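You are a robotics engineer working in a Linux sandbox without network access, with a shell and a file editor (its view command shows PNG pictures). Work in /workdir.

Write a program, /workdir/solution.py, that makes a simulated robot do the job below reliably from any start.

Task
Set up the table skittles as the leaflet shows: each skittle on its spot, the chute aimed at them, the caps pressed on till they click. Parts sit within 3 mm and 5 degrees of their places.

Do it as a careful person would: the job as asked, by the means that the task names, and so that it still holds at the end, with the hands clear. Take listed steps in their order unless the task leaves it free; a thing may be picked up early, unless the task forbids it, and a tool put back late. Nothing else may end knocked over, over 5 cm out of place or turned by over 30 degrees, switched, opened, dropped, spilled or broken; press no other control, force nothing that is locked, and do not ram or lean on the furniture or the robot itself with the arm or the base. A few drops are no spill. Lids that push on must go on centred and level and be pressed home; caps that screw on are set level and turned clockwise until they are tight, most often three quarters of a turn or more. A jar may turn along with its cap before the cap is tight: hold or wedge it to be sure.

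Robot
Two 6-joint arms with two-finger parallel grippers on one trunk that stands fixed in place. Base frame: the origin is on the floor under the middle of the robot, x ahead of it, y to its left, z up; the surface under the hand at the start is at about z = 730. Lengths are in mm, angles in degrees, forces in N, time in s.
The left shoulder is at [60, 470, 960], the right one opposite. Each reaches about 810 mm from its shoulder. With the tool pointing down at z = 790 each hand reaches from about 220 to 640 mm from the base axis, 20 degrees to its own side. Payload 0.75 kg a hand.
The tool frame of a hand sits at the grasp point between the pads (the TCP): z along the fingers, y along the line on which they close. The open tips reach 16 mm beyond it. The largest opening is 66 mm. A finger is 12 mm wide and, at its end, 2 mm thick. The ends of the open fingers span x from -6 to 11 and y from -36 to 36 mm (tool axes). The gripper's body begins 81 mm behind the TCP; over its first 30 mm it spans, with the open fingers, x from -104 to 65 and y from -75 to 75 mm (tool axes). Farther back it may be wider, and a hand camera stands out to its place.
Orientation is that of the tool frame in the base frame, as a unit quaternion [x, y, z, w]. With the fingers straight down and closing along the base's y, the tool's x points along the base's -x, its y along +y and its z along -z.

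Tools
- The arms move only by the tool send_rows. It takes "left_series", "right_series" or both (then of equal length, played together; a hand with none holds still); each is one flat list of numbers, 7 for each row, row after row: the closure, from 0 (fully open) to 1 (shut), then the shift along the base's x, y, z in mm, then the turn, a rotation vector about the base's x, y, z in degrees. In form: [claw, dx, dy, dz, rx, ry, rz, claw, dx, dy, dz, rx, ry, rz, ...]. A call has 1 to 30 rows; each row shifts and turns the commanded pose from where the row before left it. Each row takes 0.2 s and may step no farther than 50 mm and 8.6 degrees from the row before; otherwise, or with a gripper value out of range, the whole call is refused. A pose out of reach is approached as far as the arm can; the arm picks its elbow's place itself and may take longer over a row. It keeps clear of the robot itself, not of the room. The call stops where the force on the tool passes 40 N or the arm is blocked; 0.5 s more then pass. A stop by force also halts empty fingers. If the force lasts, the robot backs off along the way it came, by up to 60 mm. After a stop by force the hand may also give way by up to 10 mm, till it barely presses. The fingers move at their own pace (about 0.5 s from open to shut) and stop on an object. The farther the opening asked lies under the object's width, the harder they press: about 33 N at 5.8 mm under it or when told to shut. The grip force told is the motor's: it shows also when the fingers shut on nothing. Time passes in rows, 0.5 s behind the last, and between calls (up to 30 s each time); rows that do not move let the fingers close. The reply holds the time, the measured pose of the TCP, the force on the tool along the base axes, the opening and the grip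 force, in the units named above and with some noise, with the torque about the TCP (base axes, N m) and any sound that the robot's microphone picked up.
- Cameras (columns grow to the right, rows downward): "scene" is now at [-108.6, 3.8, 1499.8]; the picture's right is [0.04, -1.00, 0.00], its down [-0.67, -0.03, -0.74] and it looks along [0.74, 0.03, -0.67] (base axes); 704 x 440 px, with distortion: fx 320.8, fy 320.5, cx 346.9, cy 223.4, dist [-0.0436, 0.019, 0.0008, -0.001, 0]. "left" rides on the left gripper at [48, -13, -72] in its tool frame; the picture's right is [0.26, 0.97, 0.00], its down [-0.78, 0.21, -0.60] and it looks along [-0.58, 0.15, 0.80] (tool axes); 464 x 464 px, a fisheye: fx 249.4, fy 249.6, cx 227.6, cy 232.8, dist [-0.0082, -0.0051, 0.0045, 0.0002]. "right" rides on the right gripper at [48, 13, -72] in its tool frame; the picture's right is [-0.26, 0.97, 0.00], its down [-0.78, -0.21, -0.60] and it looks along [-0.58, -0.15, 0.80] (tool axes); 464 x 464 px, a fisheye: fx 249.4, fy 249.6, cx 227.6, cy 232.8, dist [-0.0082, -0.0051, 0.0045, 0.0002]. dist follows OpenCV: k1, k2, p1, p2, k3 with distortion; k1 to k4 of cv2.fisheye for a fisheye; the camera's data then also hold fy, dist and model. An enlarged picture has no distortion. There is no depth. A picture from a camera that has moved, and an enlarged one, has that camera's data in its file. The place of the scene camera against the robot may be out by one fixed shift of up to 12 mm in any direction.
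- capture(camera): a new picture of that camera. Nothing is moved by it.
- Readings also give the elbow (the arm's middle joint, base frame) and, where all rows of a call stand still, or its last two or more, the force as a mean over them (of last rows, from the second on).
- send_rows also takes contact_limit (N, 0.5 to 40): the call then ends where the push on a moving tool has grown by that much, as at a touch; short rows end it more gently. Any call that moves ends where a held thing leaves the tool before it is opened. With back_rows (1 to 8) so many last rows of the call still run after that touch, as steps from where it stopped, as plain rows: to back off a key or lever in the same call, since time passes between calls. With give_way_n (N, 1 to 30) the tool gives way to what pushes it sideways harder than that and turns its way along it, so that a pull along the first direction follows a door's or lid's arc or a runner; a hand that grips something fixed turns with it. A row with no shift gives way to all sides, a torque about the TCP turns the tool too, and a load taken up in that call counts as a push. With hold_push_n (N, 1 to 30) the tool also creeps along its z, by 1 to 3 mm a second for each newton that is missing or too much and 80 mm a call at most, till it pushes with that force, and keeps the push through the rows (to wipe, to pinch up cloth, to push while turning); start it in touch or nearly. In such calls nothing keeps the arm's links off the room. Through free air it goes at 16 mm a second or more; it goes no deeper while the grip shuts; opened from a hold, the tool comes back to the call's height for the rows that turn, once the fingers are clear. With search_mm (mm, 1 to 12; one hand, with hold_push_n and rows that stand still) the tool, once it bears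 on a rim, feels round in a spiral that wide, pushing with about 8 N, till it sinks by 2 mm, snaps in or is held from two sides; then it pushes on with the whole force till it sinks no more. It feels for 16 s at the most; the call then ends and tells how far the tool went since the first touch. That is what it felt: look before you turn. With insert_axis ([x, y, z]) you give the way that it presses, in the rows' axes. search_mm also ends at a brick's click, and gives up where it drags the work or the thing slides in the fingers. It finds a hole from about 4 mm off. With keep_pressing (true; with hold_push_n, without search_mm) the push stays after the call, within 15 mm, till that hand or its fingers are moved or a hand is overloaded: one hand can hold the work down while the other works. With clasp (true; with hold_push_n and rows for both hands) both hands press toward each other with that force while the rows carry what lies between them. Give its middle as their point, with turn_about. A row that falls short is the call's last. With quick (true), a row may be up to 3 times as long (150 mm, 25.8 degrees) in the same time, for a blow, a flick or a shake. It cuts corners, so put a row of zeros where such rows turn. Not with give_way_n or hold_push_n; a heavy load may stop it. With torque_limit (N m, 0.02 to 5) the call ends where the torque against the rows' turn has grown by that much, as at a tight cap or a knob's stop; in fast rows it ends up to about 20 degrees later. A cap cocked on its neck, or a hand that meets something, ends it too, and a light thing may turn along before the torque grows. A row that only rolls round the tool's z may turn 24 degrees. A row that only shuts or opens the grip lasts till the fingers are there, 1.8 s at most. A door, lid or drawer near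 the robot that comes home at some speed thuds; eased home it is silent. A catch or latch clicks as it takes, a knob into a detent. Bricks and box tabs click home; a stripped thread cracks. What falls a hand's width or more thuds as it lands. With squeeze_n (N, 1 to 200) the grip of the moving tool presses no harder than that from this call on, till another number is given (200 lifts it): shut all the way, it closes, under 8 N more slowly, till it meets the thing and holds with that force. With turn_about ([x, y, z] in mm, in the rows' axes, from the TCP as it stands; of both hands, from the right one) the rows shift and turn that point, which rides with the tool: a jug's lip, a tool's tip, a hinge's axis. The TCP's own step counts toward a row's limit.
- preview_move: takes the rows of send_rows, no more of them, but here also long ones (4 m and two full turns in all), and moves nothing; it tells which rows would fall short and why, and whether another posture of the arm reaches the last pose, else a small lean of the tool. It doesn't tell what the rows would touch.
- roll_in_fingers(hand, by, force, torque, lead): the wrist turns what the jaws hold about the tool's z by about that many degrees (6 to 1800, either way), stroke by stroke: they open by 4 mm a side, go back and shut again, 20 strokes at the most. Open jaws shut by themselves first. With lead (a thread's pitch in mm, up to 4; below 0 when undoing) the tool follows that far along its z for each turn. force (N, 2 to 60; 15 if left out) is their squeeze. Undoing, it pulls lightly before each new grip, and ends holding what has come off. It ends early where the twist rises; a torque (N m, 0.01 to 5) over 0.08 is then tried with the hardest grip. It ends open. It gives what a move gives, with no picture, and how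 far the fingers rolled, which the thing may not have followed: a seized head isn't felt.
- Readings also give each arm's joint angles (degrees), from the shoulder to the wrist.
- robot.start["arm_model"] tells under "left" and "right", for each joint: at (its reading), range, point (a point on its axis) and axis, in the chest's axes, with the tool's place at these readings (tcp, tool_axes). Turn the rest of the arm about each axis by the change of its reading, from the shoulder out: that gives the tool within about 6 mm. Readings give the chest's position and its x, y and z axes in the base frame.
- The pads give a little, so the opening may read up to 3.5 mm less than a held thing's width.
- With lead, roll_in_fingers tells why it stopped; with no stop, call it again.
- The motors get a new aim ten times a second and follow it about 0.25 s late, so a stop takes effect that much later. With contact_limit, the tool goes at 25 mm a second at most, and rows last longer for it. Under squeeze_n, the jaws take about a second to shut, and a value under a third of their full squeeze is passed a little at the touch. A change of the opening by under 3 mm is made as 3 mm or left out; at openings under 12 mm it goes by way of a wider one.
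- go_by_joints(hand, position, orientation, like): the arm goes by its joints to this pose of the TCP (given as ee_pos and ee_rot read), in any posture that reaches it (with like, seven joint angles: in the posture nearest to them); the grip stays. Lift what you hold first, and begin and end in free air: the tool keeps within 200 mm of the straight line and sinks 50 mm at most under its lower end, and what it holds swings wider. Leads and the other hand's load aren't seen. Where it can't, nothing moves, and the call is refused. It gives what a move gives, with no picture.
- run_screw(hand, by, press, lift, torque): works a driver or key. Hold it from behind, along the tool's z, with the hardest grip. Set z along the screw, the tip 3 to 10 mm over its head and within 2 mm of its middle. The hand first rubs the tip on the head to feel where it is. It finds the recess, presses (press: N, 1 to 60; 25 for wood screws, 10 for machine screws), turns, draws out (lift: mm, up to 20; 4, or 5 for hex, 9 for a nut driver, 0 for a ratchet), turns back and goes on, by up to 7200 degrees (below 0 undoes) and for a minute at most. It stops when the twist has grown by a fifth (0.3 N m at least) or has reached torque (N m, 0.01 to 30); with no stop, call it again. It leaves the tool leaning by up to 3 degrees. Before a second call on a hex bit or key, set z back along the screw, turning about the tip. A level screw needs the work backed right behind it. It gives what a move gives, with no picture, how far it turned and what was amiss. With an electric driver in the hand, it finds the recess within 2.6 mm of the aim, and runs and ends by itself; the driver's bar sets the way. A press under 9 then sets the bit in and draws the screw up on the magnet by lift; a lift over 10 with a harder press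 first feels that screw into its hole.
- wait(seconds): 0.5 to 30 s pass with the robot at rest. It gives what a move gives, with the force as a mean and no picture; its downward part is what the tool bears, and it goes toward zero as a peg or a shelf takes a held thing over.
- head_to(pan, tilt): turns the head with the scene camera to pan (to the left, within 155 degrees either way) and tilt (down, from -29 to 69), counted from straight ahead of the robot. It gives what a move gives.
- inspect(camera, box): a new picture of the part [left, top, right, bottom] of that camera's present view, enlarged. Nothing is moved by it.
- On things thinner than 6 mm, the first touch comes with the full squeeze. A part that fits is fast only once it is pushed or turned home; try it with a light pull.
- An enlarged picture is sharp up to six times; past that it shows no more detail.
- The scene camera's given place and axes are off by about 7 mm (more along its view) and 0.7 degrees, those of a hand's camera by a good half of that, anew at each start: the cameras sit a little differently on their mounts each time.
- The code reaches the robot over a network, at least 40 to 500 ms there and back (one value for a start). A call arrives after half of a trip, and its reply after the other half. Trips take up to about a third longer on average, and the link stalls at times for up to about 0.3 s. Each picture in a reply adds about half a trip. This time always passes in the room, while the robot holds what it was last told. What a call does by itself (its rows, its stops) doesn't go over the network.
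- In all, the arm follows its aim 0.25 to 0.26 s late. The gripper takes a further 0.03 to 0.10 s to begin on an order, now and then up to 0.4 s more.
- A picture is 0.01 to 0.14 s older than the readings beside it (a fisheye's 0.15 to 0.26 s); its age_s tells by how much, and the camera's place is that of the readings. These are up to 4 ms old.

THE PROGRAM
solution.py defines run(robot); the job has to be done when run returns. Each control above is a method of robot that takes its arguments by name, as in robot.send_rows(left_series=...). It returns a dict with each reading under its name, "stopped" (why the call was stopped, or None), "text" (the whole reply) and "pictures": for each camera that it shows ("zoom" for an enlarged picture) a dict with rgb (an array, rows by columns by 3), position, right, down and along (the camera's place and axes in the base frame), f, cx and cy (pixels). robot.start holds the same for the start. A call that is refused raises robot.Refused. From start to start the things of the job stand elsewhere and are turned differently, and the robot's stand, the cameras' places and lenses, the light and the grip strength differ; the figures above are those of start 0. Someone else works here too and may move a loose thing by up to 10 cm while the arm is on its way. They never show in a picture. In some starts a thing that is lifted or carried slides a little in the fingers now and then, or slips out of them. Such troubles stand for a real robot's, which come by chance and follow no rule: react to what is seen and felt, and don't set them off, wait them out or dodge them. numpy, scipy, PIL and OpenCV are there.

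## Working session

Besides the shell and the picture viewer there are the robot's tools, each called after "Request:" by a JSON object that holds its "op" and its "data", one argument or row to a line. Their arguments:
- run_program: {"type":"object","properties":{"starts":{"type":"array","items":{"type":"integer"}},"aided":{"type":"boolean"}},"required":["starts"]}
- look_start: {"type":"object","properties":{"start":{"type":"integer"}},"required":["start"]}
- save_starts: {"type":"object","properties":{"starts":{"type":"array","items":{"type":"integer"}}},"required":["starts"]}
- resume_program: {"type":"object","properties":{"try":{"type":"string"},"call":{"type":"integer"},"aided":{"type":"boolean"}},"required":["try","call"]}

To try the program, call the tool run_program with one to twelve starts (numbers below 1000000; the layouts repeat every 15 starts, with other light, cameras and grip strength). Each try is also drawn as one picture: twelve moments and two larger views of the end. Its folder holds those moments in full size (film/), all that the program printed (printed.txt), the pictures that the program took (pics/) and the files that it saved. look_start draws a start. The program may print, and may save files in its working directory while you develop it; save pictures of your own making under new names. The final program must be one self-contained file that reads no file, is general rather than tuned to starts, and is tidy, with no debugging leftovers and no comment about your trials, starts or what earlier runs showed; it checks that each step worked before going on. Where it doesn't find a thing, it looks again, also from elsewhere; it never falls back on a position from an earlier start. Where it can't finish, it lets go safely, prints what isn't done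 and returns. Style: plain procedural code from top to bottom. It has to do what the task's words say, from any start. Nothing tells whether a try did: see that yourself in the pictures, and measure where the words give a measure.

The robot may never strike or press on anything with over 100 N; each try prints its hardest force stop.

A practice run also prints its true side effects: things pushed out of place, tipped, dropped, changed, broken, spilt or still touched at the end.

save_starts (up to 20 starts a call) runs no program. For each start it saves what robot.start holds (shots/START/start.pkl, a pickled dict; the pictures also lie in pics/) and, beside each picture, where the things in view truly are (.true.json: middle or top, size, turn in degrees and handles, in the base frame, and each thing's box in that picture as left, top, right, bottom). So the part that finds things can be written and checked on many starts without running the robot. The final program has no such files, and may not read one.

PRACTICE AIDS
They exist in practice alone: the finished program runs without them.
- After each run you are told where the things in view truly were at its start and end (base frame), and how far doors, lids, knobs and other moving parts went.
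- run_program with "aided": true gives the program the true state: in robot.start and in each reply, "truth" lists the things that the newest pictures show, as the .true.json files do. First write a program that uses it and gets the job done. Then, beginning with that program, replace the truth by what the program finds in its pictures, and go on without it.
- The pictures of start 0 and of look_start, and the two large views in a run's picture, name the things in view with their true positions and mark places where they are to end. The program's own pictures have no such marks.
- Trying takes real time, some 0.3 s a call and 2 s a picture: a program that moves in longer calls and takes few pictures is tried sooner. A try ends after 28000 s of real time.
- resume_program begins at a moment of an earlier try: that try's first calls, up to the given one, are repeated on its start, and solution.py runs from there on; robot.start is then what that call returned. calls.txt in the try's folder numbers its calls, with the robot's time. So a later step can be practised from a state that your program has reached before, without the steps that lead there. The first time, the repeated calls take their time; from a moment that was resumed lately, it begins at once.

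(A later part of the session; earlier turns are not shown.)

```bash
cd /workdir && wc -l src/*.py && ls runs | tail -20
```

```text
   92 src/p1_math.py
  260 src/p2_shapes.py
  185 src/p3_vision.py
  162 src/p4_arm.py
  195 src/p5_find.py
  196 src/p6_plan.py
  173 src/p7_survey.py
  298 src/p8_skills.py
   95 src/p9_main.py
 1656 total
010_start9
011_start12
011_start13
011_start14
012_start0
013_start0
014_start0
015_start0
016_start0
017_start0
018_start0
019_start0
019_start1
019_start2
020_start3
020_start4
020_start5
020_start6
020_start7
020_start8
```

```bash
cd /workdir && cat src/p1_math.py src/p2_shapes.py
```

```text
"""Sets up the table skittles in the leaflet's order: rails, caps, chute, back board, skittles, balls.

Every part is found by fitting a model of its edges to the pictures. The hand cameras steer each grip
and each placing; a part that one hand cannot take all the way is set down and taken up again.
Lengths are in mm, angles in radians, poses are 4 x 4 matrices.
"""
import cv2
import numpy as np
from scipy.optimize import least_squares
from scipy.spatial import ConvexHull
from scipy.spatial.transform import Rotation

TABLE = 730.0
DEG = np.pi / 180
UP = np.array([0.0, 0.0, 1.0])
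DOWN = np.diag([-1.0, 1.0, -1.0])
SIDE = {'left': 1, 'right': -1}


class Trouble(Exception):
    """A step did not work."""


# ---------------------------------------------------------------- poses

def norm(v):
    return np.linalg.norm(v, axis=-1)


def unit(v):
    return v / np.maximum(norm(v), 1e-9)[..., None]


def rot(axis, angle):
    """Rotation matrices about the x, y or z axis (0, 1, 2)."""
    angle = np.asarray(angle, float)
    i, j = (axis + 1) % 3, (axis + 2) % 3
    R = np.zeros(angle.shape + (3, 3))
    R[..., axis, axis] = 1
    R[..., i, i] = R[..., j, j] = np.cos(angle)
    R[..., j, i] = np.sin(angle)
    R[..., i, j] = -np.sin(angle)
    return R


def frame(p=(0, 0, 0), R=np.eye(3)):
    p = np.asarray(p, float)
    T = np.zeros(np.broadcast_shapes(p.shape[:-1], R.shape[:-2]) + (4, 4))
    T[..., :3, :3], T[..., :3, 3], T[..., 3, 3] = R, p, 1
    return T


def inv(T):
    R = np.swapaxes(T[..., :3, :3], -1, -2)
    return frame(-(R @ T[..., :3, 3:])[..., 0], R)


def put(T, points):
    return np.asarray(points, float) @ np.swapaxes(T[..., :3, :3], -1, -2) + (
        T[..., None, :3, 3] if T.ndim > 2 else T[:3, 3])


def twist(d):
    """The pose of a shift and a rotation vector."""
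    return frame(d[:3], Rotation.from_rotvec(d[3:]).as_matrix())


def untwist(T):
    return np.r_[T[:3, 3], Rotation.from_matrix(T[:3, :3]).as_rotvec()]


def shifted(T, d):
    return frame(d) @ T


def heading(T):
    return np.arctan2(T[1, 0], T[0, 0])


def lean(T):
    return np.arccos(np.clip(T[..., 2, 2], -1, 1))


def spread(sigmas, at=np.eye(4)):
    """Covariance of a twist whose independent parts (mm and degrees) act in the frame `at`."""
    R, p = at[:3, :3], at[:3, 3]
    A = np.block([[R, np.cross(p, R.T).T], [np.zeros((3, 3)), R]])
    return (A * (np.asarray(sigmas) * [1, 1, 1, DEG, DEG, DEG]) ** 2) @ A.T


def lattice(*axes):
    return np.stack(np.meshgrid(*axes, indexing='ij'), -1).reshape(-1, len(axes))
# ---------------------------------------------------------------- shapes

# Bounds of log(red / green), log(blue / green) and brightness.
COLOURS = {
    'any': (-9, 9, -9, 9, -99, 999),
    'table': (-0.6, 0.03, 0.0, 0.7, -99, 999),
    'wood': (0.08, 0.62, -0.85, -0.2, 25, 999),
    'pale': (0.02, 0.42, -0.68, -0.1, 30, 999),
    'brown': (0.3, 1.0, -0.8, -0.03, 12, 999),
    'red': (0.62, 9, -0.55, 0.45, 20, 999),
    'green': (-9, -0.25, -0.9, -0.03, 15, 999),
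    'white': (-0.12, 0.18, -0.3, 0.1, 55, 999),
    'brass': (-0.1, 0.75, -9, -0.3, 10, 999),
    'sheen': (-0.15, 0.9, -9, -0.08, -99, 999),
    'ink': (0.08, 0.9, -0.85, -0.1, 10, 170),
    'robot': (-0.15, 0.15, -0.15, 0.3, -99, 75),
    'finger': (-0.2, 0.4, -0.55, 0.3, -99, 120),
}
COLOUR = {name: i for i, name in enumerate(COLOURS)}
BOUNDS = np.array(list(COLOURS.values()), np.float32)


def new_shape(colour):
    """Convex solids with their corners, and edge samples.

    A sample is a point, its tangent, its outward direction, the normals of the two faces that meet there,
    the colours inside and outside, and whether it also shows when both faces are seen.
    """
    return {'colour': COLOUR[colour], 'solids': [], 'corners': [], 'edges': np.zeros((0, 18)), 'cones': []}


def add_edges(shape, P, tangent, out, n1, n2, inside, outside='any', crease=False):
    columns = [np.broadcast_to(c, P.shape) for c in (P, tangent, out, n1, n2)]
    marks = np.tile([COLOUR[inside], COLOUR[outside], crease], (len(P), 1))
    shape['edges'] = np.vstack([shape['edges'], np.hstack(columns + [marks])])


def along(a, b, step):
    n = max(2, round(norm(b - a) / step))
    return a + (np.arange(n)[:, None] + 0.5) / n * (b - a)


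def ring(n):
    angle = (np.arange(n) + 0.5) * 2 * np.pi / n
    return np.c_[np.cos(angle), np.sin(angle), np.zeros(n)]


def box(x0, x1, y0, y1, z0, z1):
    return np.array([(x, y, z) for x in (x0, x1) for y in (y0, y1) for z in (z0, z1)], float)


def add_solid(shape, corners):
    planes = ConvexHull(corners).equations
    shape['solids'].append(planes[np.unique(planes.round(4) + 0.0, axis=0, return_index=True)[1]])
    shape['corners'].append(corners)


def add_block(shape, corners, colour, step, crease=True):
    add_solid(shape, corners)
    hull = ConvexHull(corners)
    for i, others in enumerate(hull.neighbors):
        for j in others[others > i]:
            n1, n2 = hull.equations[i, :3], hull.equations[j, :3]
            if n1 @ n2 < 0.95:
                a, b = corners[np.intersect1d(hull.simplices[i], hull.simplices[j])]
                add_edges(shape, along(a, b, step), unit(b - a), unit(n1 + n2), n1, n2, colour, crease=crease)


def add_turned(shape, foot, profile, colour, step, splits=(), count=20):
    """A body of revolution from (radius, height) pairs; it is convex between the splits."""
    profile = np.array(profile, float)
    closed = np.vstack([(0, profile[0, 1]), profile, (0, profile[-1, 1])])
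    normals = unit(np.diff(closed, axis=0)[:, ::-1] * [1, -1])
    radial = ring(count)
    for i, (r, z) in enumerate(profile):
        if i not in splits:
            n1, n2 = [radial * n[0] + UP * n[1] for n in normals[i:i + 2]]
            add_edges(shape, foot + r * radial + z * UP, np.cross(UP, radial), unit(n1 + n2), n1, n2, colour)
    for i in range(len(profile) - 1):
        if norm(profile[i + 1] - profile[i]) > 0.9 * step:
            for r, z in along(profile[i], profile[i + 1], step):
                shape['cones'].append((*foot, r, z, *normals[i + 1], COLOUR[colour]))
    ends = [0, *splits, len(profile) - 1]
    for a, b in zip(ends, ends[1:]):
        add_solid(shape, np.vstack([foot + r * ring(10) + z * UP for r, z in profile[a:b + 1]]))


def add_disc(shape, middle, radius, inside, outside, count=12):
    radial = ring(count)
    add_edges(shape, middle + radius * radial, np.cross(UP, radial), radial, UP, UP, inside, outside, True)


def add_line(shape, a, b, out, inside, outside):
    a, b = np.array(a, float), np.array(b, float)
    add_edges(shape, along(a, b, 7), unit(b - a), out, UP, UP, inside, outside, True)


def finish(shape):
    """Drops the samples that lie on seams between solids, and notes the shape's extent."""
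    edges = shape['edges']
    keep = np.ones(len(edges), bool)
    for planes in shape['solids']:
        for normal in (edges[:, 9:12], edges[:, 12:15]):
            keep &= ((edges[:, :3] + 0.3 * normal) @ planes[:, :3].T + planes[:, 3]).max(1) > 0.05
    points = np.vstack(shape['corners'])
    shape['edges'], shape['cones'] = edges[keep], np.array(shape['cones']).reshape(-1, 8)
    shape['low'], shape['high'] = points.min(0), points.max(0)
    shape['middle'] = (shape['low'] + shape['high']) / 2
    shape['radius'] = norm(points - shape['middle']).max()
    return shape


DECK = TABLE + 18
SPOTS = [np.array([115.6 + (i + j) * 28.3, (i - j) * 28.3, 0]) for i in (0, 1, -1) for j in (0, 1, -1)]
RAIL_PINS = [np.array([x, y, 0]) for y in (84.0, -84.0) for x in (20.5, 200.5)]
BACK_PINS = [np.array([205.6, y, 0]) for y in (50.0, -50.0)]
CHUTE_PIN = np.array([-165.3, 0, 0])
CHUTE_HOLE = np.array([-54.7, 0, 0])
RINGS = [np.array([-70.3, y, 0]) for y in (62.0, -62.0)]


def add_diamond(shape, middle):
    for spot in SPOTS:
        add_disc(shape, spot - SPOTS[0] + middle, 9.15, 'red' if spot is SPOTS[0] else 'white', 'green')
    for a in (-1, 1):
        for b in (-1, 1):
            add_line(shape, middle + (72 * a, 0, 0), middle + (0, 72 * b, 0), unit(np.array([a, b, 0])), 'green', 'wood')


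def diamond_shape():
    shape = new_shape('red')
    add_diamond(shape, np.zeros(3))
    add_solid(shape, box(-50, 50, -50, 50, -0.1, 0))
    return finish(shape)


def board_shape():
    shape = new_shape('wood')
    add_block(shape, box(-219.6, 219.6, -94.3, 94.3, -15, 0), 'wood', 7, False)
    add_diamond(shape, SPOTS[0])
    for a in (-1, 1):
        add_line(shape, (-14.4 + 1.2 * a, -84, 0), (-14.4 + 1.2 * a, 84, 0), np.array([a, 0, 0]), 'ink', 'wood')
    for middle in RINGS:
        add_turned(shape, middle, [(12, 0), (12, 4.5)], 'brass', 9)
    for pins, top in ((RAIL_PINS, 39.8), ([*BACK_PINS, CHUTE_PIN], 29.5)):
        for pin in pins:
            add_turned(shape, pin, [(3.8, 0), (3.8, top - 1.5), (2.3, top)], 'brass', 5, count=10)
    return finish(shape)


def bar_shape(half, height, hole, colour):
    shape = new_shape(colour)
    add_block(shape, box(-half, half, -9, 9, 0, height), colour, 5)
    for x in (-hole, hole):
        add_disc(shape, np.array([x, 0, height]), 4.75, 'any', colour)
    return finish(shape)


def chute_shape():
    shape = new_shape('red')
    side = [(-70.5, 0), (-70.5, 55.8), (-39.2, 55.8), (70.5, 1.3), (70.5, 0)]
    add_block(shape, np.array([(x, y, z) for x, z in side for y in (-19, 19)]), 'red', 5)
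    lip = [(-39.2, 55.8), (-38.8, 63.3), (70.5, 9.1), (70.5, 1.3)]
    for a in (-1, 1):
        add_block(shape, np.array([(x, a * y, z) for x, z in lip for y in (13.3, 19)]), 'red', 5)
    add_disc(shape, CHUTE_HOLE + 55.8 * UP, 4.75, 'any', 'red')
    return finish(shape)


def round_shape(profile, colour, step, splits=(), rim=None):
    shape = new_shape(colour)
    add_turned(shape, np.zeros(3), profile, rim or colour, step, splits, 24)
    return finish(shape)


def fingers_shape(opening):
    shape = new_shape('finger')
    end = np.vstack([box(-1.2, 8.7, -0.1, 1.6, 16, 16)[::2], box(-21.3, 19.8, 5.5, 25.2, -39, -39)[::2]])
    for a in (-1, 1):
        add_block(shape, (end + [0, opening / 2, 0]) * [1, a, 1], 'finger', 1.5, False)
        add_solid(shape, (box(-27, 27, 5, 27, -81, -39) + [0, opening / 2, 0]) * [1, a, 1])
    shape['edges'] = shape['edges'][shape['edges'][:, 2] > -25]
    return finish(shape)


def hand_points(opening):
    """Points on the gripper's skin, in the tool frame."""
    points = []
    for s in np.r_[0:0.5:0.06, 0.5:1.01:0.125]:
        xs = np.linspace(-1.2 - 20 * s, 8.7 + 11 * s, 3 + int(4 * s))
        ys = opening / 2 + np.array([5.5 * s, 1.6 + 23.6 * s])
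        points.append(lattice(xs, np.r_[ys, -ys], [16 - 55 * s]))
    for *ends, step in ((-27, 27, opening / 2 + 5, opening / 2 + 27, -81, -45, 10), (-32, 26, 0, 75, -100, -81, 9.5),
                        (-104, -60, 0, 23, -128, -86, 9), (-60, -32, 0, 14, -130, -100, 14), (38, 66, 0, 27, -88, -62, 9),
                        (-38, 45, 0, 32, -160, -100, 16), (-45, 45, 0, 45, -245, -160, 23)):
        low, high = np.array(ends[::2]), np.array(ends[1::2])
        block = lattice(*[np.linspace(a, b, 2 + int((b - a) / step)) for a, b in zip(low, high)])
        block = block[(block[:, 0] == low[0]) | (block[:, 0] == high[0]) | (block[:, 1] == high[1]) | (block[:, 2] == high[2])]
        points += [block, block[block[:, 1] > 0] * [1, -1, 1]]
    return np.vstack(points)


def grips(points, depth, flips=(0,), rolls=(0,)):
    """Tool poses in a part's frame that close along its y on points (x, z), `depth` mm behind the finger tips."""
    pitches = np.array([-50, -45, -41, -37, -32, -25, -17, -8, 0, 8, 17, 25, 32, 37, 41, 45, 50]) * DEG
    return np.array([frame((x, 0, z), rot(2, flip) @ rot(1, pitch) @ DOWN @ rot(2, roll)) @ frame((-PAD, 0, depth - 16))
                     for x, z in points for flip in flips for pitch in pitches for roll in rolls])


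def new_kind(shape, count, width, turns, holds, rests, marks, balance=0.0):
    """A kind of part: its symmetries about z, the grips on it, how it can rest, and the points that must meet."""
    poses = []
    for R in [np.eye(3), *rests]:
        middle = R @ shape['middle']
        poses.append(frame((-middle[0], -middle[1], -(np.vstack(shape['corners']) @ R[2]).min()), R))
    opening = width + (16 if turns > 2 else 20)
    return {'shape': shape, 'count': count, 'width': width, 'opening': opening, 'hand': hand_points(opening),
            'round': turns > 2, 'turns': frame(R=rot(2, np.arange(turns) * 2 * np.pi / turns)), 'grips': holds,
            'rests': poses, 'marks': np.array(marks, float), 'balance': balance}


def skittle_kind(colour, count):
    profile = [(8.35, 0), (11, 21), (10.75, 24.5), (5.3, 50.3), (7.55, 61), (7.4, 66.2), (3.1, 72)]
    holds = np.vstack([grips([(0, 63)], 8), grips([(0, 23)], 5)])
    return new_kind(round_shape(profile, colour, 2.5, (3,)), count, 18, 24, holds, [rot(1, 94.7 * DEG)], [(0, 0, 0)])


def new_slot(step, kind, place, entry=0.0, yaw=0.0):
    """Where a part belongs on the board. It meets its pins `entry` mm above there."""
    return {'step': step, 'kind': kind, 'T': frame(place, rot(2, yaw)), 'entry': entry}


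PAD = 3.7
BOARD, DIAMOND = board_shape(), diamond_shape()
ON_SIDE = rot(0, np.pi / 2)
BALL = [(14 * np.sin(a), 14 - 14 * np.cos(a)) for a in np.linspace(0.15, np.pi - 0.15, 15)]
KINDS = {
    'rail': new_kind(bar_shape(106, 30, 90, 'brown'), 2, 18, 2,
                     grips([(x, z) for x in range(-90, 91, 18) for z in (20, 24)], 8), [ON_SIDE],
                     [(-90, 0, 0), (90, 0, 0)]),
    'back board': new_kind(bar_shape(73, 50, 50, 'green'), 1, 18, 2,
                           grips([(x, 38) for x in range(-60, 61, 15)], 8), [ON_SIDE], [(-50, 0, 0), (50, 0, 0)]),
    'chute': new_kind(chute_shape(), 1, 38, 1,
                      grips([(-56, 42), (-40, 42), (-25, 40), (-8, 33), (10, 25), (28, 17)], 8, (0, np.pi)),
                      [ON_SIDE, ON_SIDE.T, rot(1, -np.pi / 2)], [CHUTE_HOLE, (0, 0, 0)], -22.0),
    'red skittle': skittle_kind('red', 1),
    'pale skittle': skittle_kind('pale', 8),
    'ball': new_kind(round_shape(BALL, 'white', 2.5), 2, 28, 24,
                     grips([(0, 14)], 5, rolls=np.arange(-36, 37, 12) * DEG), [], [(0, 0, 14)]),
    'cap': new_kind(round_shape([(8, 0), (7.9, 14.9), (4.5, 18.5)], 'brass', 1.5, rim='sheen'), 4, 16, 24,
                    grips([(0, 9.5)], 5), [rot(1, np.pi / 2), rot(1, np.pi)], [(0, 0, 0)]),
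}
SLOTS = [
    *[new_slot(2, 'rail', (a + b) / 2, 40) for a, b in (RAIL_PINS[:2], RAIL_PINS[2:])],
    *[new_slot(3, 'cap', pin + 30 * UP, 10) for pin in RAIL_PINS],
    new_slot(4, 'chute', CHUTE_PIN - CHUTE_HOLE, 30),
    new_slot(4, 'back board', np.mean(BACK_PINS, 0), 30, np.pi / 2),
    *[new_slot(5, 'red skittle' if spot is SPOTS[0] else 'pale skittle', spot) for spot in SPOTS],
    *[new_slot(6, 'ball', middle + 1.6 * UP) for middle in RINGS],
]
```

```bash
cd /workdir && cat src/p3_vision.py src/p4_arm.py
```

```text
# ---------------------------------------------------------------- pictures

def view_of(picture):
    axes = np.array([picture['right'], picture['down'], picture['along']]).T
    view = {key: picture.get(key) for key in ('f', 'cx', 'cy', 'dist', 'model')}
    view['fy'] = picture.get('fy', picture['f'])
    view['T'] = frame(picture['position'], Rotation.from_matrix(axes).as_matrix())
    view['rgb'] = cv2.GaussianBlur(picture['rgb'].astype(np.float32), (0, 0), 0.6)
    return view


def pixels(view, points):
    """Where points given in the camera's frame show in the picture."""
    x, y, z = points[..., 0], points[..., 1], points[..., 2]
    k = view['dist']
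    if view['model'] == 'fisheye':
        r = np.hypot(x, y) + 1e-9
        t = np.arctan2(r, z)
        t2 = t * t
        scale = t * (1 + t2 * (k[0] + t2 * (k[1] + t2 * (k[2] + t2 * k[3])))) / r
    else:
        scale = 1 / np.maximum(z, 1e-3)
        if view['model'] == 'radial':
            r2 = np.minimum((x * x + y * y) * scale ** 2, 4)
            scale = scale * (1 + r2 * (k[0] + r2 * (k[1] + r2 * k[4])))
    return np.stack([x * scale * view['f'] + view['cx'], y * scale * view['fy'] + view['cy']], -1)


def in_view(view, points, margin=5):
    uv = pixels(view, points)
    size = np.array(view['rgb'].shape[1::-1])
    inside = ((uv > margin) & (uv < size - 1 - margin)).all(-1)
    return inside & (norm(uv - size / 2) < 0.56 * size[0]) if view['model'] == 'fisheye' else inside


def sample(image, uv):
    flat = uv.reshape(-1, 2).astype(np.float32)
    grid = np.vstack([flat, np.zeros((1024 - len(flat) % 1024, 2), np.float32)]).reshape(-1, 1024, 2)
    values = cv2.remap(image, grid, None, cv2.INTER_LINEAR)
    return values.reshape((-1,) + image.shape[2:])[:len(flat)].reshape(uv.shape[:-1] + image.shape[2:])


def likeness(rgb, colour):
    """From 0 to 1, how well colours fit a class."""
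    logs = np.log(rgb + 6)
    bounds = BOUNDS[np.asarray(colour, int)]
    values = (logs[..., 0] - logs[..., 1], logs[..., 2] - logs[..., 1], rgb.max(-1))
    fit = 1.0
    for i, (value, softness) in enumerate(zip(values, (0.1, 0.1, 16))):
        depth = np.minimum(value - bounds[..., 2 * i], bounds[..., 2 * i + 1] - value)
        fit = np.minimum(fit, 0.5 + depth / softness)
    return np.maximum(fit, 0)


def blocked(points, bodies, margin):
    """Which sight lines to points pass through bodies, a list of (shape, pose), all in the camera's frame."""
    hit = np.zeros(len(points), bool)
    rays = unit(points)
    for shape, T in bodies:
        middle = put(T, shape['middle'])
        near = np.flatnonzero(~hit & (norm(np.cross(rays, middle)) < shape['radius'] + margin + 1))
        if len(near):
            eye, way = inv(T)[:3, 3], points[near] @ T[:3, :3]
            for planes in shape['solids']:
                rate = way @ planes[:, :3].T + 1e-12
                t = (margin - planes[:, 3] - planes[:, :3] @ eye) / rate
                hit[near] |= np.where(rate < 0, t, 0).max(1) < np.minimum(np.where(rate > 0, t, 1).min(1), 1)
    return hit


def outline(shape, T):
    """The edge samples that a camera sees of a shape at T: point, tangent, outward direction and two colours."""
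    eye = inv(T)[:3, 3]
    edges, cones = shape['edges'], shape['cones']
    to_eye = unit(eye - edges[:, :3])
    first, second = (edges[:, 9:12] * to_eye).sum(1), (edges[:, 12:15] * to_eye).sum(1)
    shows = (np.maximum(first, second) > 0.03) & ((np.minimum(first, second) < 0.02) | (edges[:, 17] > 0))
    parts = [edges[shows][:, [*range(9), 15, 16]]]
    d = eye - cones[:, :3]
    r, z, outward, upward = cones[:, 3:7].T
    cosine = (r - upward * (d[:, 2] - z) / np.maximum(outward, 1e-6)) / (norm(d[:, :2]) + 1e-9)
    for sign in (-1, 1):
        angle = np.arctan2(d[:, 1], d[:, 0]) + sign * np.arccos(np.clip(cosine, -1, 1))
        radial = np.c_[np.cos(angle), np.sin(angle), 0 * angle]
        P = cones[:, :3] + radial * r[:, None] + UP * z[:, None]
        tangent = UP * outward[:, None] - radial * upward[:, None]
        normal = radial * outward[:, None] + UP * upward[:, None]
        parts.append(np.c_[P, tangent, normal, cones[:, 7], 0 * r][abs(cosine) < 0.98])
    E = np.vstack(parts)
    lifted = put(T, E[:, :3] + 0.2 * E[:, 6:9]) * 0.997
    return E[~blocked(lifted, [(shape, T)], 0)]


def across(E, T):
    """For edge samples, the points in the camera's frame and the outward directions across the sight lines."""
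    P = put(T, E[:, :3])
    normal = unit(np.cross(P, E[:, 3:6] @ T[:3, :3].T))
    return P, normal * np.where((normal * (E[:, 6:9] @ T[:3, :3].T)).sum(1) < 0, -1, 1)[:, None]


def contrast(a, b):
    return norm(a - b) / (a.max(-1) + b.max(-1) + 30)


def edge_steps(view, E, P, normal, span):
    """The three likeliest colour steps across each edge sample: offsets (pixels) and weights."""
    ray = unit(P)
    s = np.arange(-span - 4, span + 5)
    sideways = np.cross(normal, ray)[:, None, None] * np.array([-1.2, 0, 1.2])[:, None, None]
    lines = ray[:, None, None] + (normal[:, None, None] * s[:, None] + sideways) / view['f']
    rgb = sample(view['rgb'], pixels(view, lines)).mean(1)
    slope = norm(rgb[:, 2:] - rgb[:, :-2])[:, 2:-2]
    before, at, after = slope[:, :-2], slope[:, 1:-1], slope[:, 2:]
    inside, outside = rgb[:, 2:-6], rgb[:, 6:-2]
    strength = np.clip(at / (inside.max(-1) + outside.max(-1) + 30) * 12 - 0.25, 0, 1)
    weight = (at >= before) * (at > after) * strength * in_view(view, lines[:, 1, 4:-4], 3)
    weight = weight * likeness(inside, E[:, 9:10]) * likeness(outside, E[:, 10:11])
    offset = s[4:-4] + np.clip((after - before) / (2 * (2 * at - before - after) + 1e-6), -0.5, 0.5)
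    best = np.argsort(-weight * np.exp(-0.5 * (offset / span) ** 2), 1)[:, :3]
    return np.take_along_axis(offset, best, 1), np.take_along_axis(weight, best, 1)


def track(view, shape, T0, prior, others, reach):
    """Fits a shape to a view, in the camera's frame, from the pose T0 with the covariance `prior`.

    Edges are sought up to `reach` mm away. Gives the pose, the part of the outline that is in sight, the share
    of that which was found, and what the picture tells of the pose as an information matrix.
    """
    T, firmness = T0.copy(), np.linalg.inv(prior)
    widest = max(reach * view['f'] / norm(put(T, shape['middle'])), 3)
    for span in [*np.geomspace(widest, 3, 2 + int(np.log2(widest / 3))).round(), 3]:
        E = outline(shape, T)
        P, normal = across(E, T)
        seen = in_view(view, P) & ~blocked(P - 2.5 * unit(P), others, 0.7)
        if seen.sum() < 6:
            return {'T': T0, 'sight': 0.0, 'share': 0.0, 'count': 0.0, 'info': np.zeros((6, 6))}
        X, normal = E[seen, :3], normal[seen]
        offset, weight = edge_steps(view, E[seen], P[seen], normal, int(span))
        for sigma in span * np.array([0.6, 0.4, 0.28]):
            P = put(T, X)
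            gain = view['f'] / norm(P)
            error = offset - ((normal * P).sum(1) * gain)[:, None]
            belief = weight * np.exp(-0.5 * (error / sigma) ** 2)
            total = belief.sum(1)
            residual, trust = (belief * error).sum(1) / (total + 1e-9), total / (total + 0.15)
            n = normal @ T[:3, :3]
            J = np.c_[n, np.cross(X, n)] * gain[:, None]
            weighted = J.T * (trust / sigma ** 2) * 0.2
            info = weighted @ J
            T = T @ twist(np.linalg.solve(info + firmness, weighted @ residual - firmness @ untwist(inv(T0) @ T)))
    count = np.minimum(trust / 0.7, 1).sum()
    return {'T': T, 'sight': seen.mean(), 'share': count / len(X), 'count': count, 'info': info}


def fit(view, shape, T, sigmas, others, reach, pivot=None):
    """Like track, with all poses in the base frame. The sigmas act in its axes, about the shape's middle."""
    to_camera = inv(view['T'])
    about = inv(T) @ frame(put(T, shape['middle']) if pivot is None else pivot)
    others = [(other, to_camera @ pose) for other, pose in others]
    found = track(view, shape, to_camera @ T, spread(sigmas, about), others, reach)
    return {**found, 'T': view['T'] @ found['T']}


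def sweep(view, shape, poses, width, taken=None):
    """A quick score from 0 to 1 for many like poses: do the colours change across the outline, `width` mm each way?"""
    poses = inv(view['T']) @ poses
    T = poses[len(poses) // 2]
    E = outline(shape, T)
    E = E[::1 + len(E) // 90]
    out = width * across(E, T)[1] @ T[:3, :3]
    inner, outer = (pixels(view, put(poses, E[:, :3] + a * out)) for a in (-1, 1))
    a, b = sample(view['rgb'], inner), sample(view['rgb'], outer)
    score = likeness(a, E[:, 9]) * likeness(b, E[:, 10]) * np.minimum(6 * contrast(a, b), 1)
    if taken is not None:
        score = np.where(sample(taken, inner) > 0, 0.25, score)
    return score.mean(1)


def silhouettes(view, bodies):
    mask = np.zeros(view['rgb'].shape[:2], np.uint8)
    for shape, T in bodies:
        for corners in shape['corners']:
            uv = np.clip(pixels(view, put(inv(view['T']) @ T, corners)), -3000, 3000)
            cv2.fillConvexPoly(mask, cv2.convexHull(uv.round().astype(np.int32)), 1)
    return mask


# ---------------------------------------------------------------- the arm

UPPER_ARM, FOREARM, HAND = np.array([60.0, 0, 300]), 300.0, 199.7
FLANGE = rot(1, np.pi / 2)
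LIMITS = np.array([(-170, -100, 25, -170, 15, -171), (170, 69, 170, 170, 122, 171)]) * DEG
SLACK = np.array([0.08, 1.05, 0.3, 0.05, 0.1, 0.05]) * DEG  # the lead that overcomes each joint's friction
SAG = np.array([0, 1.1, 0.3, 0, 0, 0]) * DEG
STIFFNESS = np.array([300, 300, 400, 180, 180, 180]) * 1000.0  # N mm per radian
PARKING = {hand: frame((300, 480 * side, 1050), DOWN) for hand, side in SIDE.items()}


def shoulder(hand):
    return np.array([60.0, 470.0 * SIDE[hand], 960.0])


def forward(hand, q):
    """The tool's pose, as the robot reads it, at the joint angles q."""
    R = rot(2, q[..., 0]) @ rot(1, q[..., 1])
    p = shoulder(hand) + R @ UPPER_ARM
    R = R @ rot(1, q[..., 2] - np.pi / 2)
    p = p + R[..., 0] * FOREARM
    R = R @ rot(0, q[..., 3]) @ rot(1, q[..., 4]) @ rot(0, q[..., 5])
    return frame(p + R[..., 0] * HAND, R @ FLANGE)


def backward(hand, T):
    """The joint angles for read poses of the tool; the arm is stretched where they are out of reach."""
    wrist = T[..., :3, 3] - T[..., :3, 2] * HAND - shoulder(hand)
    waist, out, upper = np.arctan2(wrist[..., 1], wrist[..., 0]), norm(wrist[..., :2]), norm(UPPER_ARM)
    cosine = (upper ** 2 + norm(wrist) ** 2 - FOREARM ** 2) / (2 * upper * norm(wrist))
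    first = np.arctan2(out, wrist[..., 2]) - np.arccos(np.clip(cosine, -1, 1))
    second = np.arctan2(out - upper * np.sin(first), wrist[..., 2] - upper * np.cos(first))
    lift = first - np.arctan2(UPPER_ARM[0], UPPER_ARM[2])
    M = np.swapaxes(rot(2, waist) @ rot(1, second - np.pi / 2), -1, -2) @ T[..., :3, :3] @ FLANGE.T
    return np.stack([waist, lift, second - lift, np.arctan2(M[..., 1, 0], -M[..., 2, 0]),
                     np.arccos(np.clip(M[..., 0, 0], -1, 1)), np.arctan2(M[..., 0, 1], M[..., 0, 2])], -1)


def tool_pose(arm, q):
    """Where the tool truly is at the joint readings q."""
    return arm['base'] @ forward(arm['hand'], q + arm['offsets']) @ arm['tool']


def joints_for(arm, T):
    return backward(arm['hand'], inv(arm['base']) @ T @ inv(arm['tool'])) - arm['offsets']


def reachable(arm, q):
    return ((q > LIMITS[0]) & (q + np.maximum(arm['offsets'], 0) < LIMITS[1])).all(-1)


def read_pose(reply, hand):
    return frame(reply[hand + '_ee_pos'], Rotation.from_quat(reply[hand + '_ee_rot']).as_matrix())


def take_reading(arm, reply):
    hand = arm['hand']
    arm['q'] = backward(hand, read_pose(reply, hand))
    arm['opening'], arm['force'] = reply[hand + '_opening'], np.array(reply[hand + '_wrist_force'])


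def new_arm(start, hand):
    """An arm's state. The true place of its camera comes from where that sees the fingers."""
    view = view_of(start['pictures'][hand])
    given = inv(read_pose(start, hand)) @ view['T']
    fingers, prior = fingers_shape(start[hand + '_opening']), spread((3, 3, 3, 0.4, 0.4, 0.4), given)
    fits = [track(view, fingers, inv(given) @ frame(d), prior, [], 6) for d in (np.zeros(3), *3.5 * np.eye(3), *-3.5 * np.eye(3))]
    arm = {'hand': hand, 'given': given, 'mount': inv(max(fits, key=lambda found: found['share'])['T']),
           'base': np.eye(4), 'offsets': np.zeros(6), 'tool': np.eye(4), 'claw': 0.0, 'load': None, 'snapped': False}
    take_reading(arm, start)
    return arm


def anchor(robot, arm):
    """Parks the arm by its joints, after which its aim is known."""
    hand, T = arm['hand'], PARKING[arm['hand']]
    q = backward(hand, T)
    take_reading(arm, robot.go_by_joints(hand=hand, position=T[:3, 3].tolist(), like=np.insert(q / DEG, 2, 0).tolist(),
                                         orientation=Rotation.from_matrix(T[:3, :3]).as_quat().tolist()))
    arm.update(aim=T, goal=arm['q'], way=np.zeros(6))


def gap(A, B):
    """The shift and the turn, in base axes, from one pose to another."""
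    return np.r_[B[:3, 3] - A[:3, 3], untwist(B @ inv(A))[3:]]


def play(robot, arm, aims):
    """Sends the arm's aim through these joint angles, and listens for a cap's snap."""
    hand = arm['hand']
    poses, rows = [arm['aim'], *forward(hand, np.array(aims) - SAG)], []
    for A, B in zip(poses, poses[1:]):
        step = gap(A, B) / [1, 1, 1, DEG, DEG, DEG]
        parts = int(max(norm(step[:3]) / 49, norm(step[3:]) / 8.4)) + 1
        rows += [[arm['claw'], *(step / parts)]] * parts
    for i in range(0, len(rows), 30):
        reply = robot.send_rows(**{hand + '_series': np.ravel(rows[i:i + 30]).tolist()})
        take_reading(arm, reply)
        arm['snapped'] |= any(word in line for line in reply['text'].split('\n') if line.startswith('heard')
                              for word in ('snap', 'click'))
        if reply['stopped'] or 'out of reach' in reply['text']:
            arm.update(aim=read_pose(reply, hand), goal=arm['q'], way=np.zeros(6))
            raise Trouble(f"the {hand} arm was stopped: {reply['stopped'] or 'out of reach'}")
    arm['aim'] = poses[-1]


def glide(robot, arm, path):
    """Moves through joint angles, with each joint's aim ahead by its slack in the way that it last went."""
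    aims = []
    for goal in path:
        change = goal - arm['goal']
        length = norm(forward(arm['hand'], goal)[:3, 3] - forward(arm['hand'], arm['goal'])[:3, 3])
        count = int(max(length / 32, abs(change).sum() / (8 * DEG))) + 1
        for k in range(count):
            arm['way'] = np.clip(arm['way'] + change / count / (0.15 * DEG), -1, 1)
            aims.append(arm['goal'] + change * (k + 1) / count + arm['way'] * SLACK)
        arm['goal'] = goal
    play(robot, arm, aims + aims[-1:])


def bear(robot, arm, T, push):
    """Holds the tool at T, with the soft joints' aim so far ahead that it pushes with about this force."""
    q = arm['goal'] = joints_for(arm, T)
    levers = (tool_pose(arm, q + 1e-4 * np.eye(6))[:, :3, 3] - T[:3, 3]) / 1e-4
    play(robot, arm, [q + arm['way'] * SLACK + levers @ push / STIFFNESS] * 2)


def column(arm, T, height):
    """Joint angles from T straight up, in growing steps, as far as the arm reaches."""
    rises = np.array([0, 2.5, 6, 11, 18, 28, 42, 60, 80, 105, 130, 160, 190, 220])
    q = joints_for(arm, shifted(T, np.outer([*rises[rises < height - 1], height], UP)))
    if not reachable(arm, q[0]):
        raise Trouble(f"the {arm['hand']} arm cannot reach there")
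    return list(q[np.logical_and.accumulate(reachable(arm, q))])


def lower(robot, arm, T, height, approach=(), learn=0.5):
    """Comes straight down to T from this height, and learns from how far the arm falls short."""
    glide(robot, arm, [*approach, *column(arm, T, height)[::-1]])
    miss = gap(*forward(arm['hand'], np.array([arm['goal'], arm['q']])))
    if norm(miss[:3]) > 24 or norm(miss[3:]) > 6 * DEG:
        raise Trouble(f"the {arm['hand']} arm does not follow")
    arm['aim'] = frame(arm['aim'][:3, 3] + learn * miss[:3], (twist(learn * miss) @ arm['aim'])[:3, :3])


def rise(robot, arm, height):
    glide(robot, arm, column(arm, tool_pose(arm, arm['goal']), height)[1:] or [arm['goal']])


def set_fingers(robot, arm, opening):
    arm['claw'] = 1 - opening / 66
    play(robot, arm, [backward(arm['hand'], arm['aim']) + SAG] * 2)


def look(robot, arm):
    """A view from the hand's camera, and the fingers that stand in it."""
    view = view_of(robot.capture(camera=arm['hand'])['pictures'][arm['hand']])
    arm['q'] = backward(arm['hand'], view['T'] @ inv(arm['given']))
    T = tool_pose(arm, arm['q'])
    return {**view, 'T': T @ arm['mount']}, (fingers_shape(arm['opening']), T)
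```

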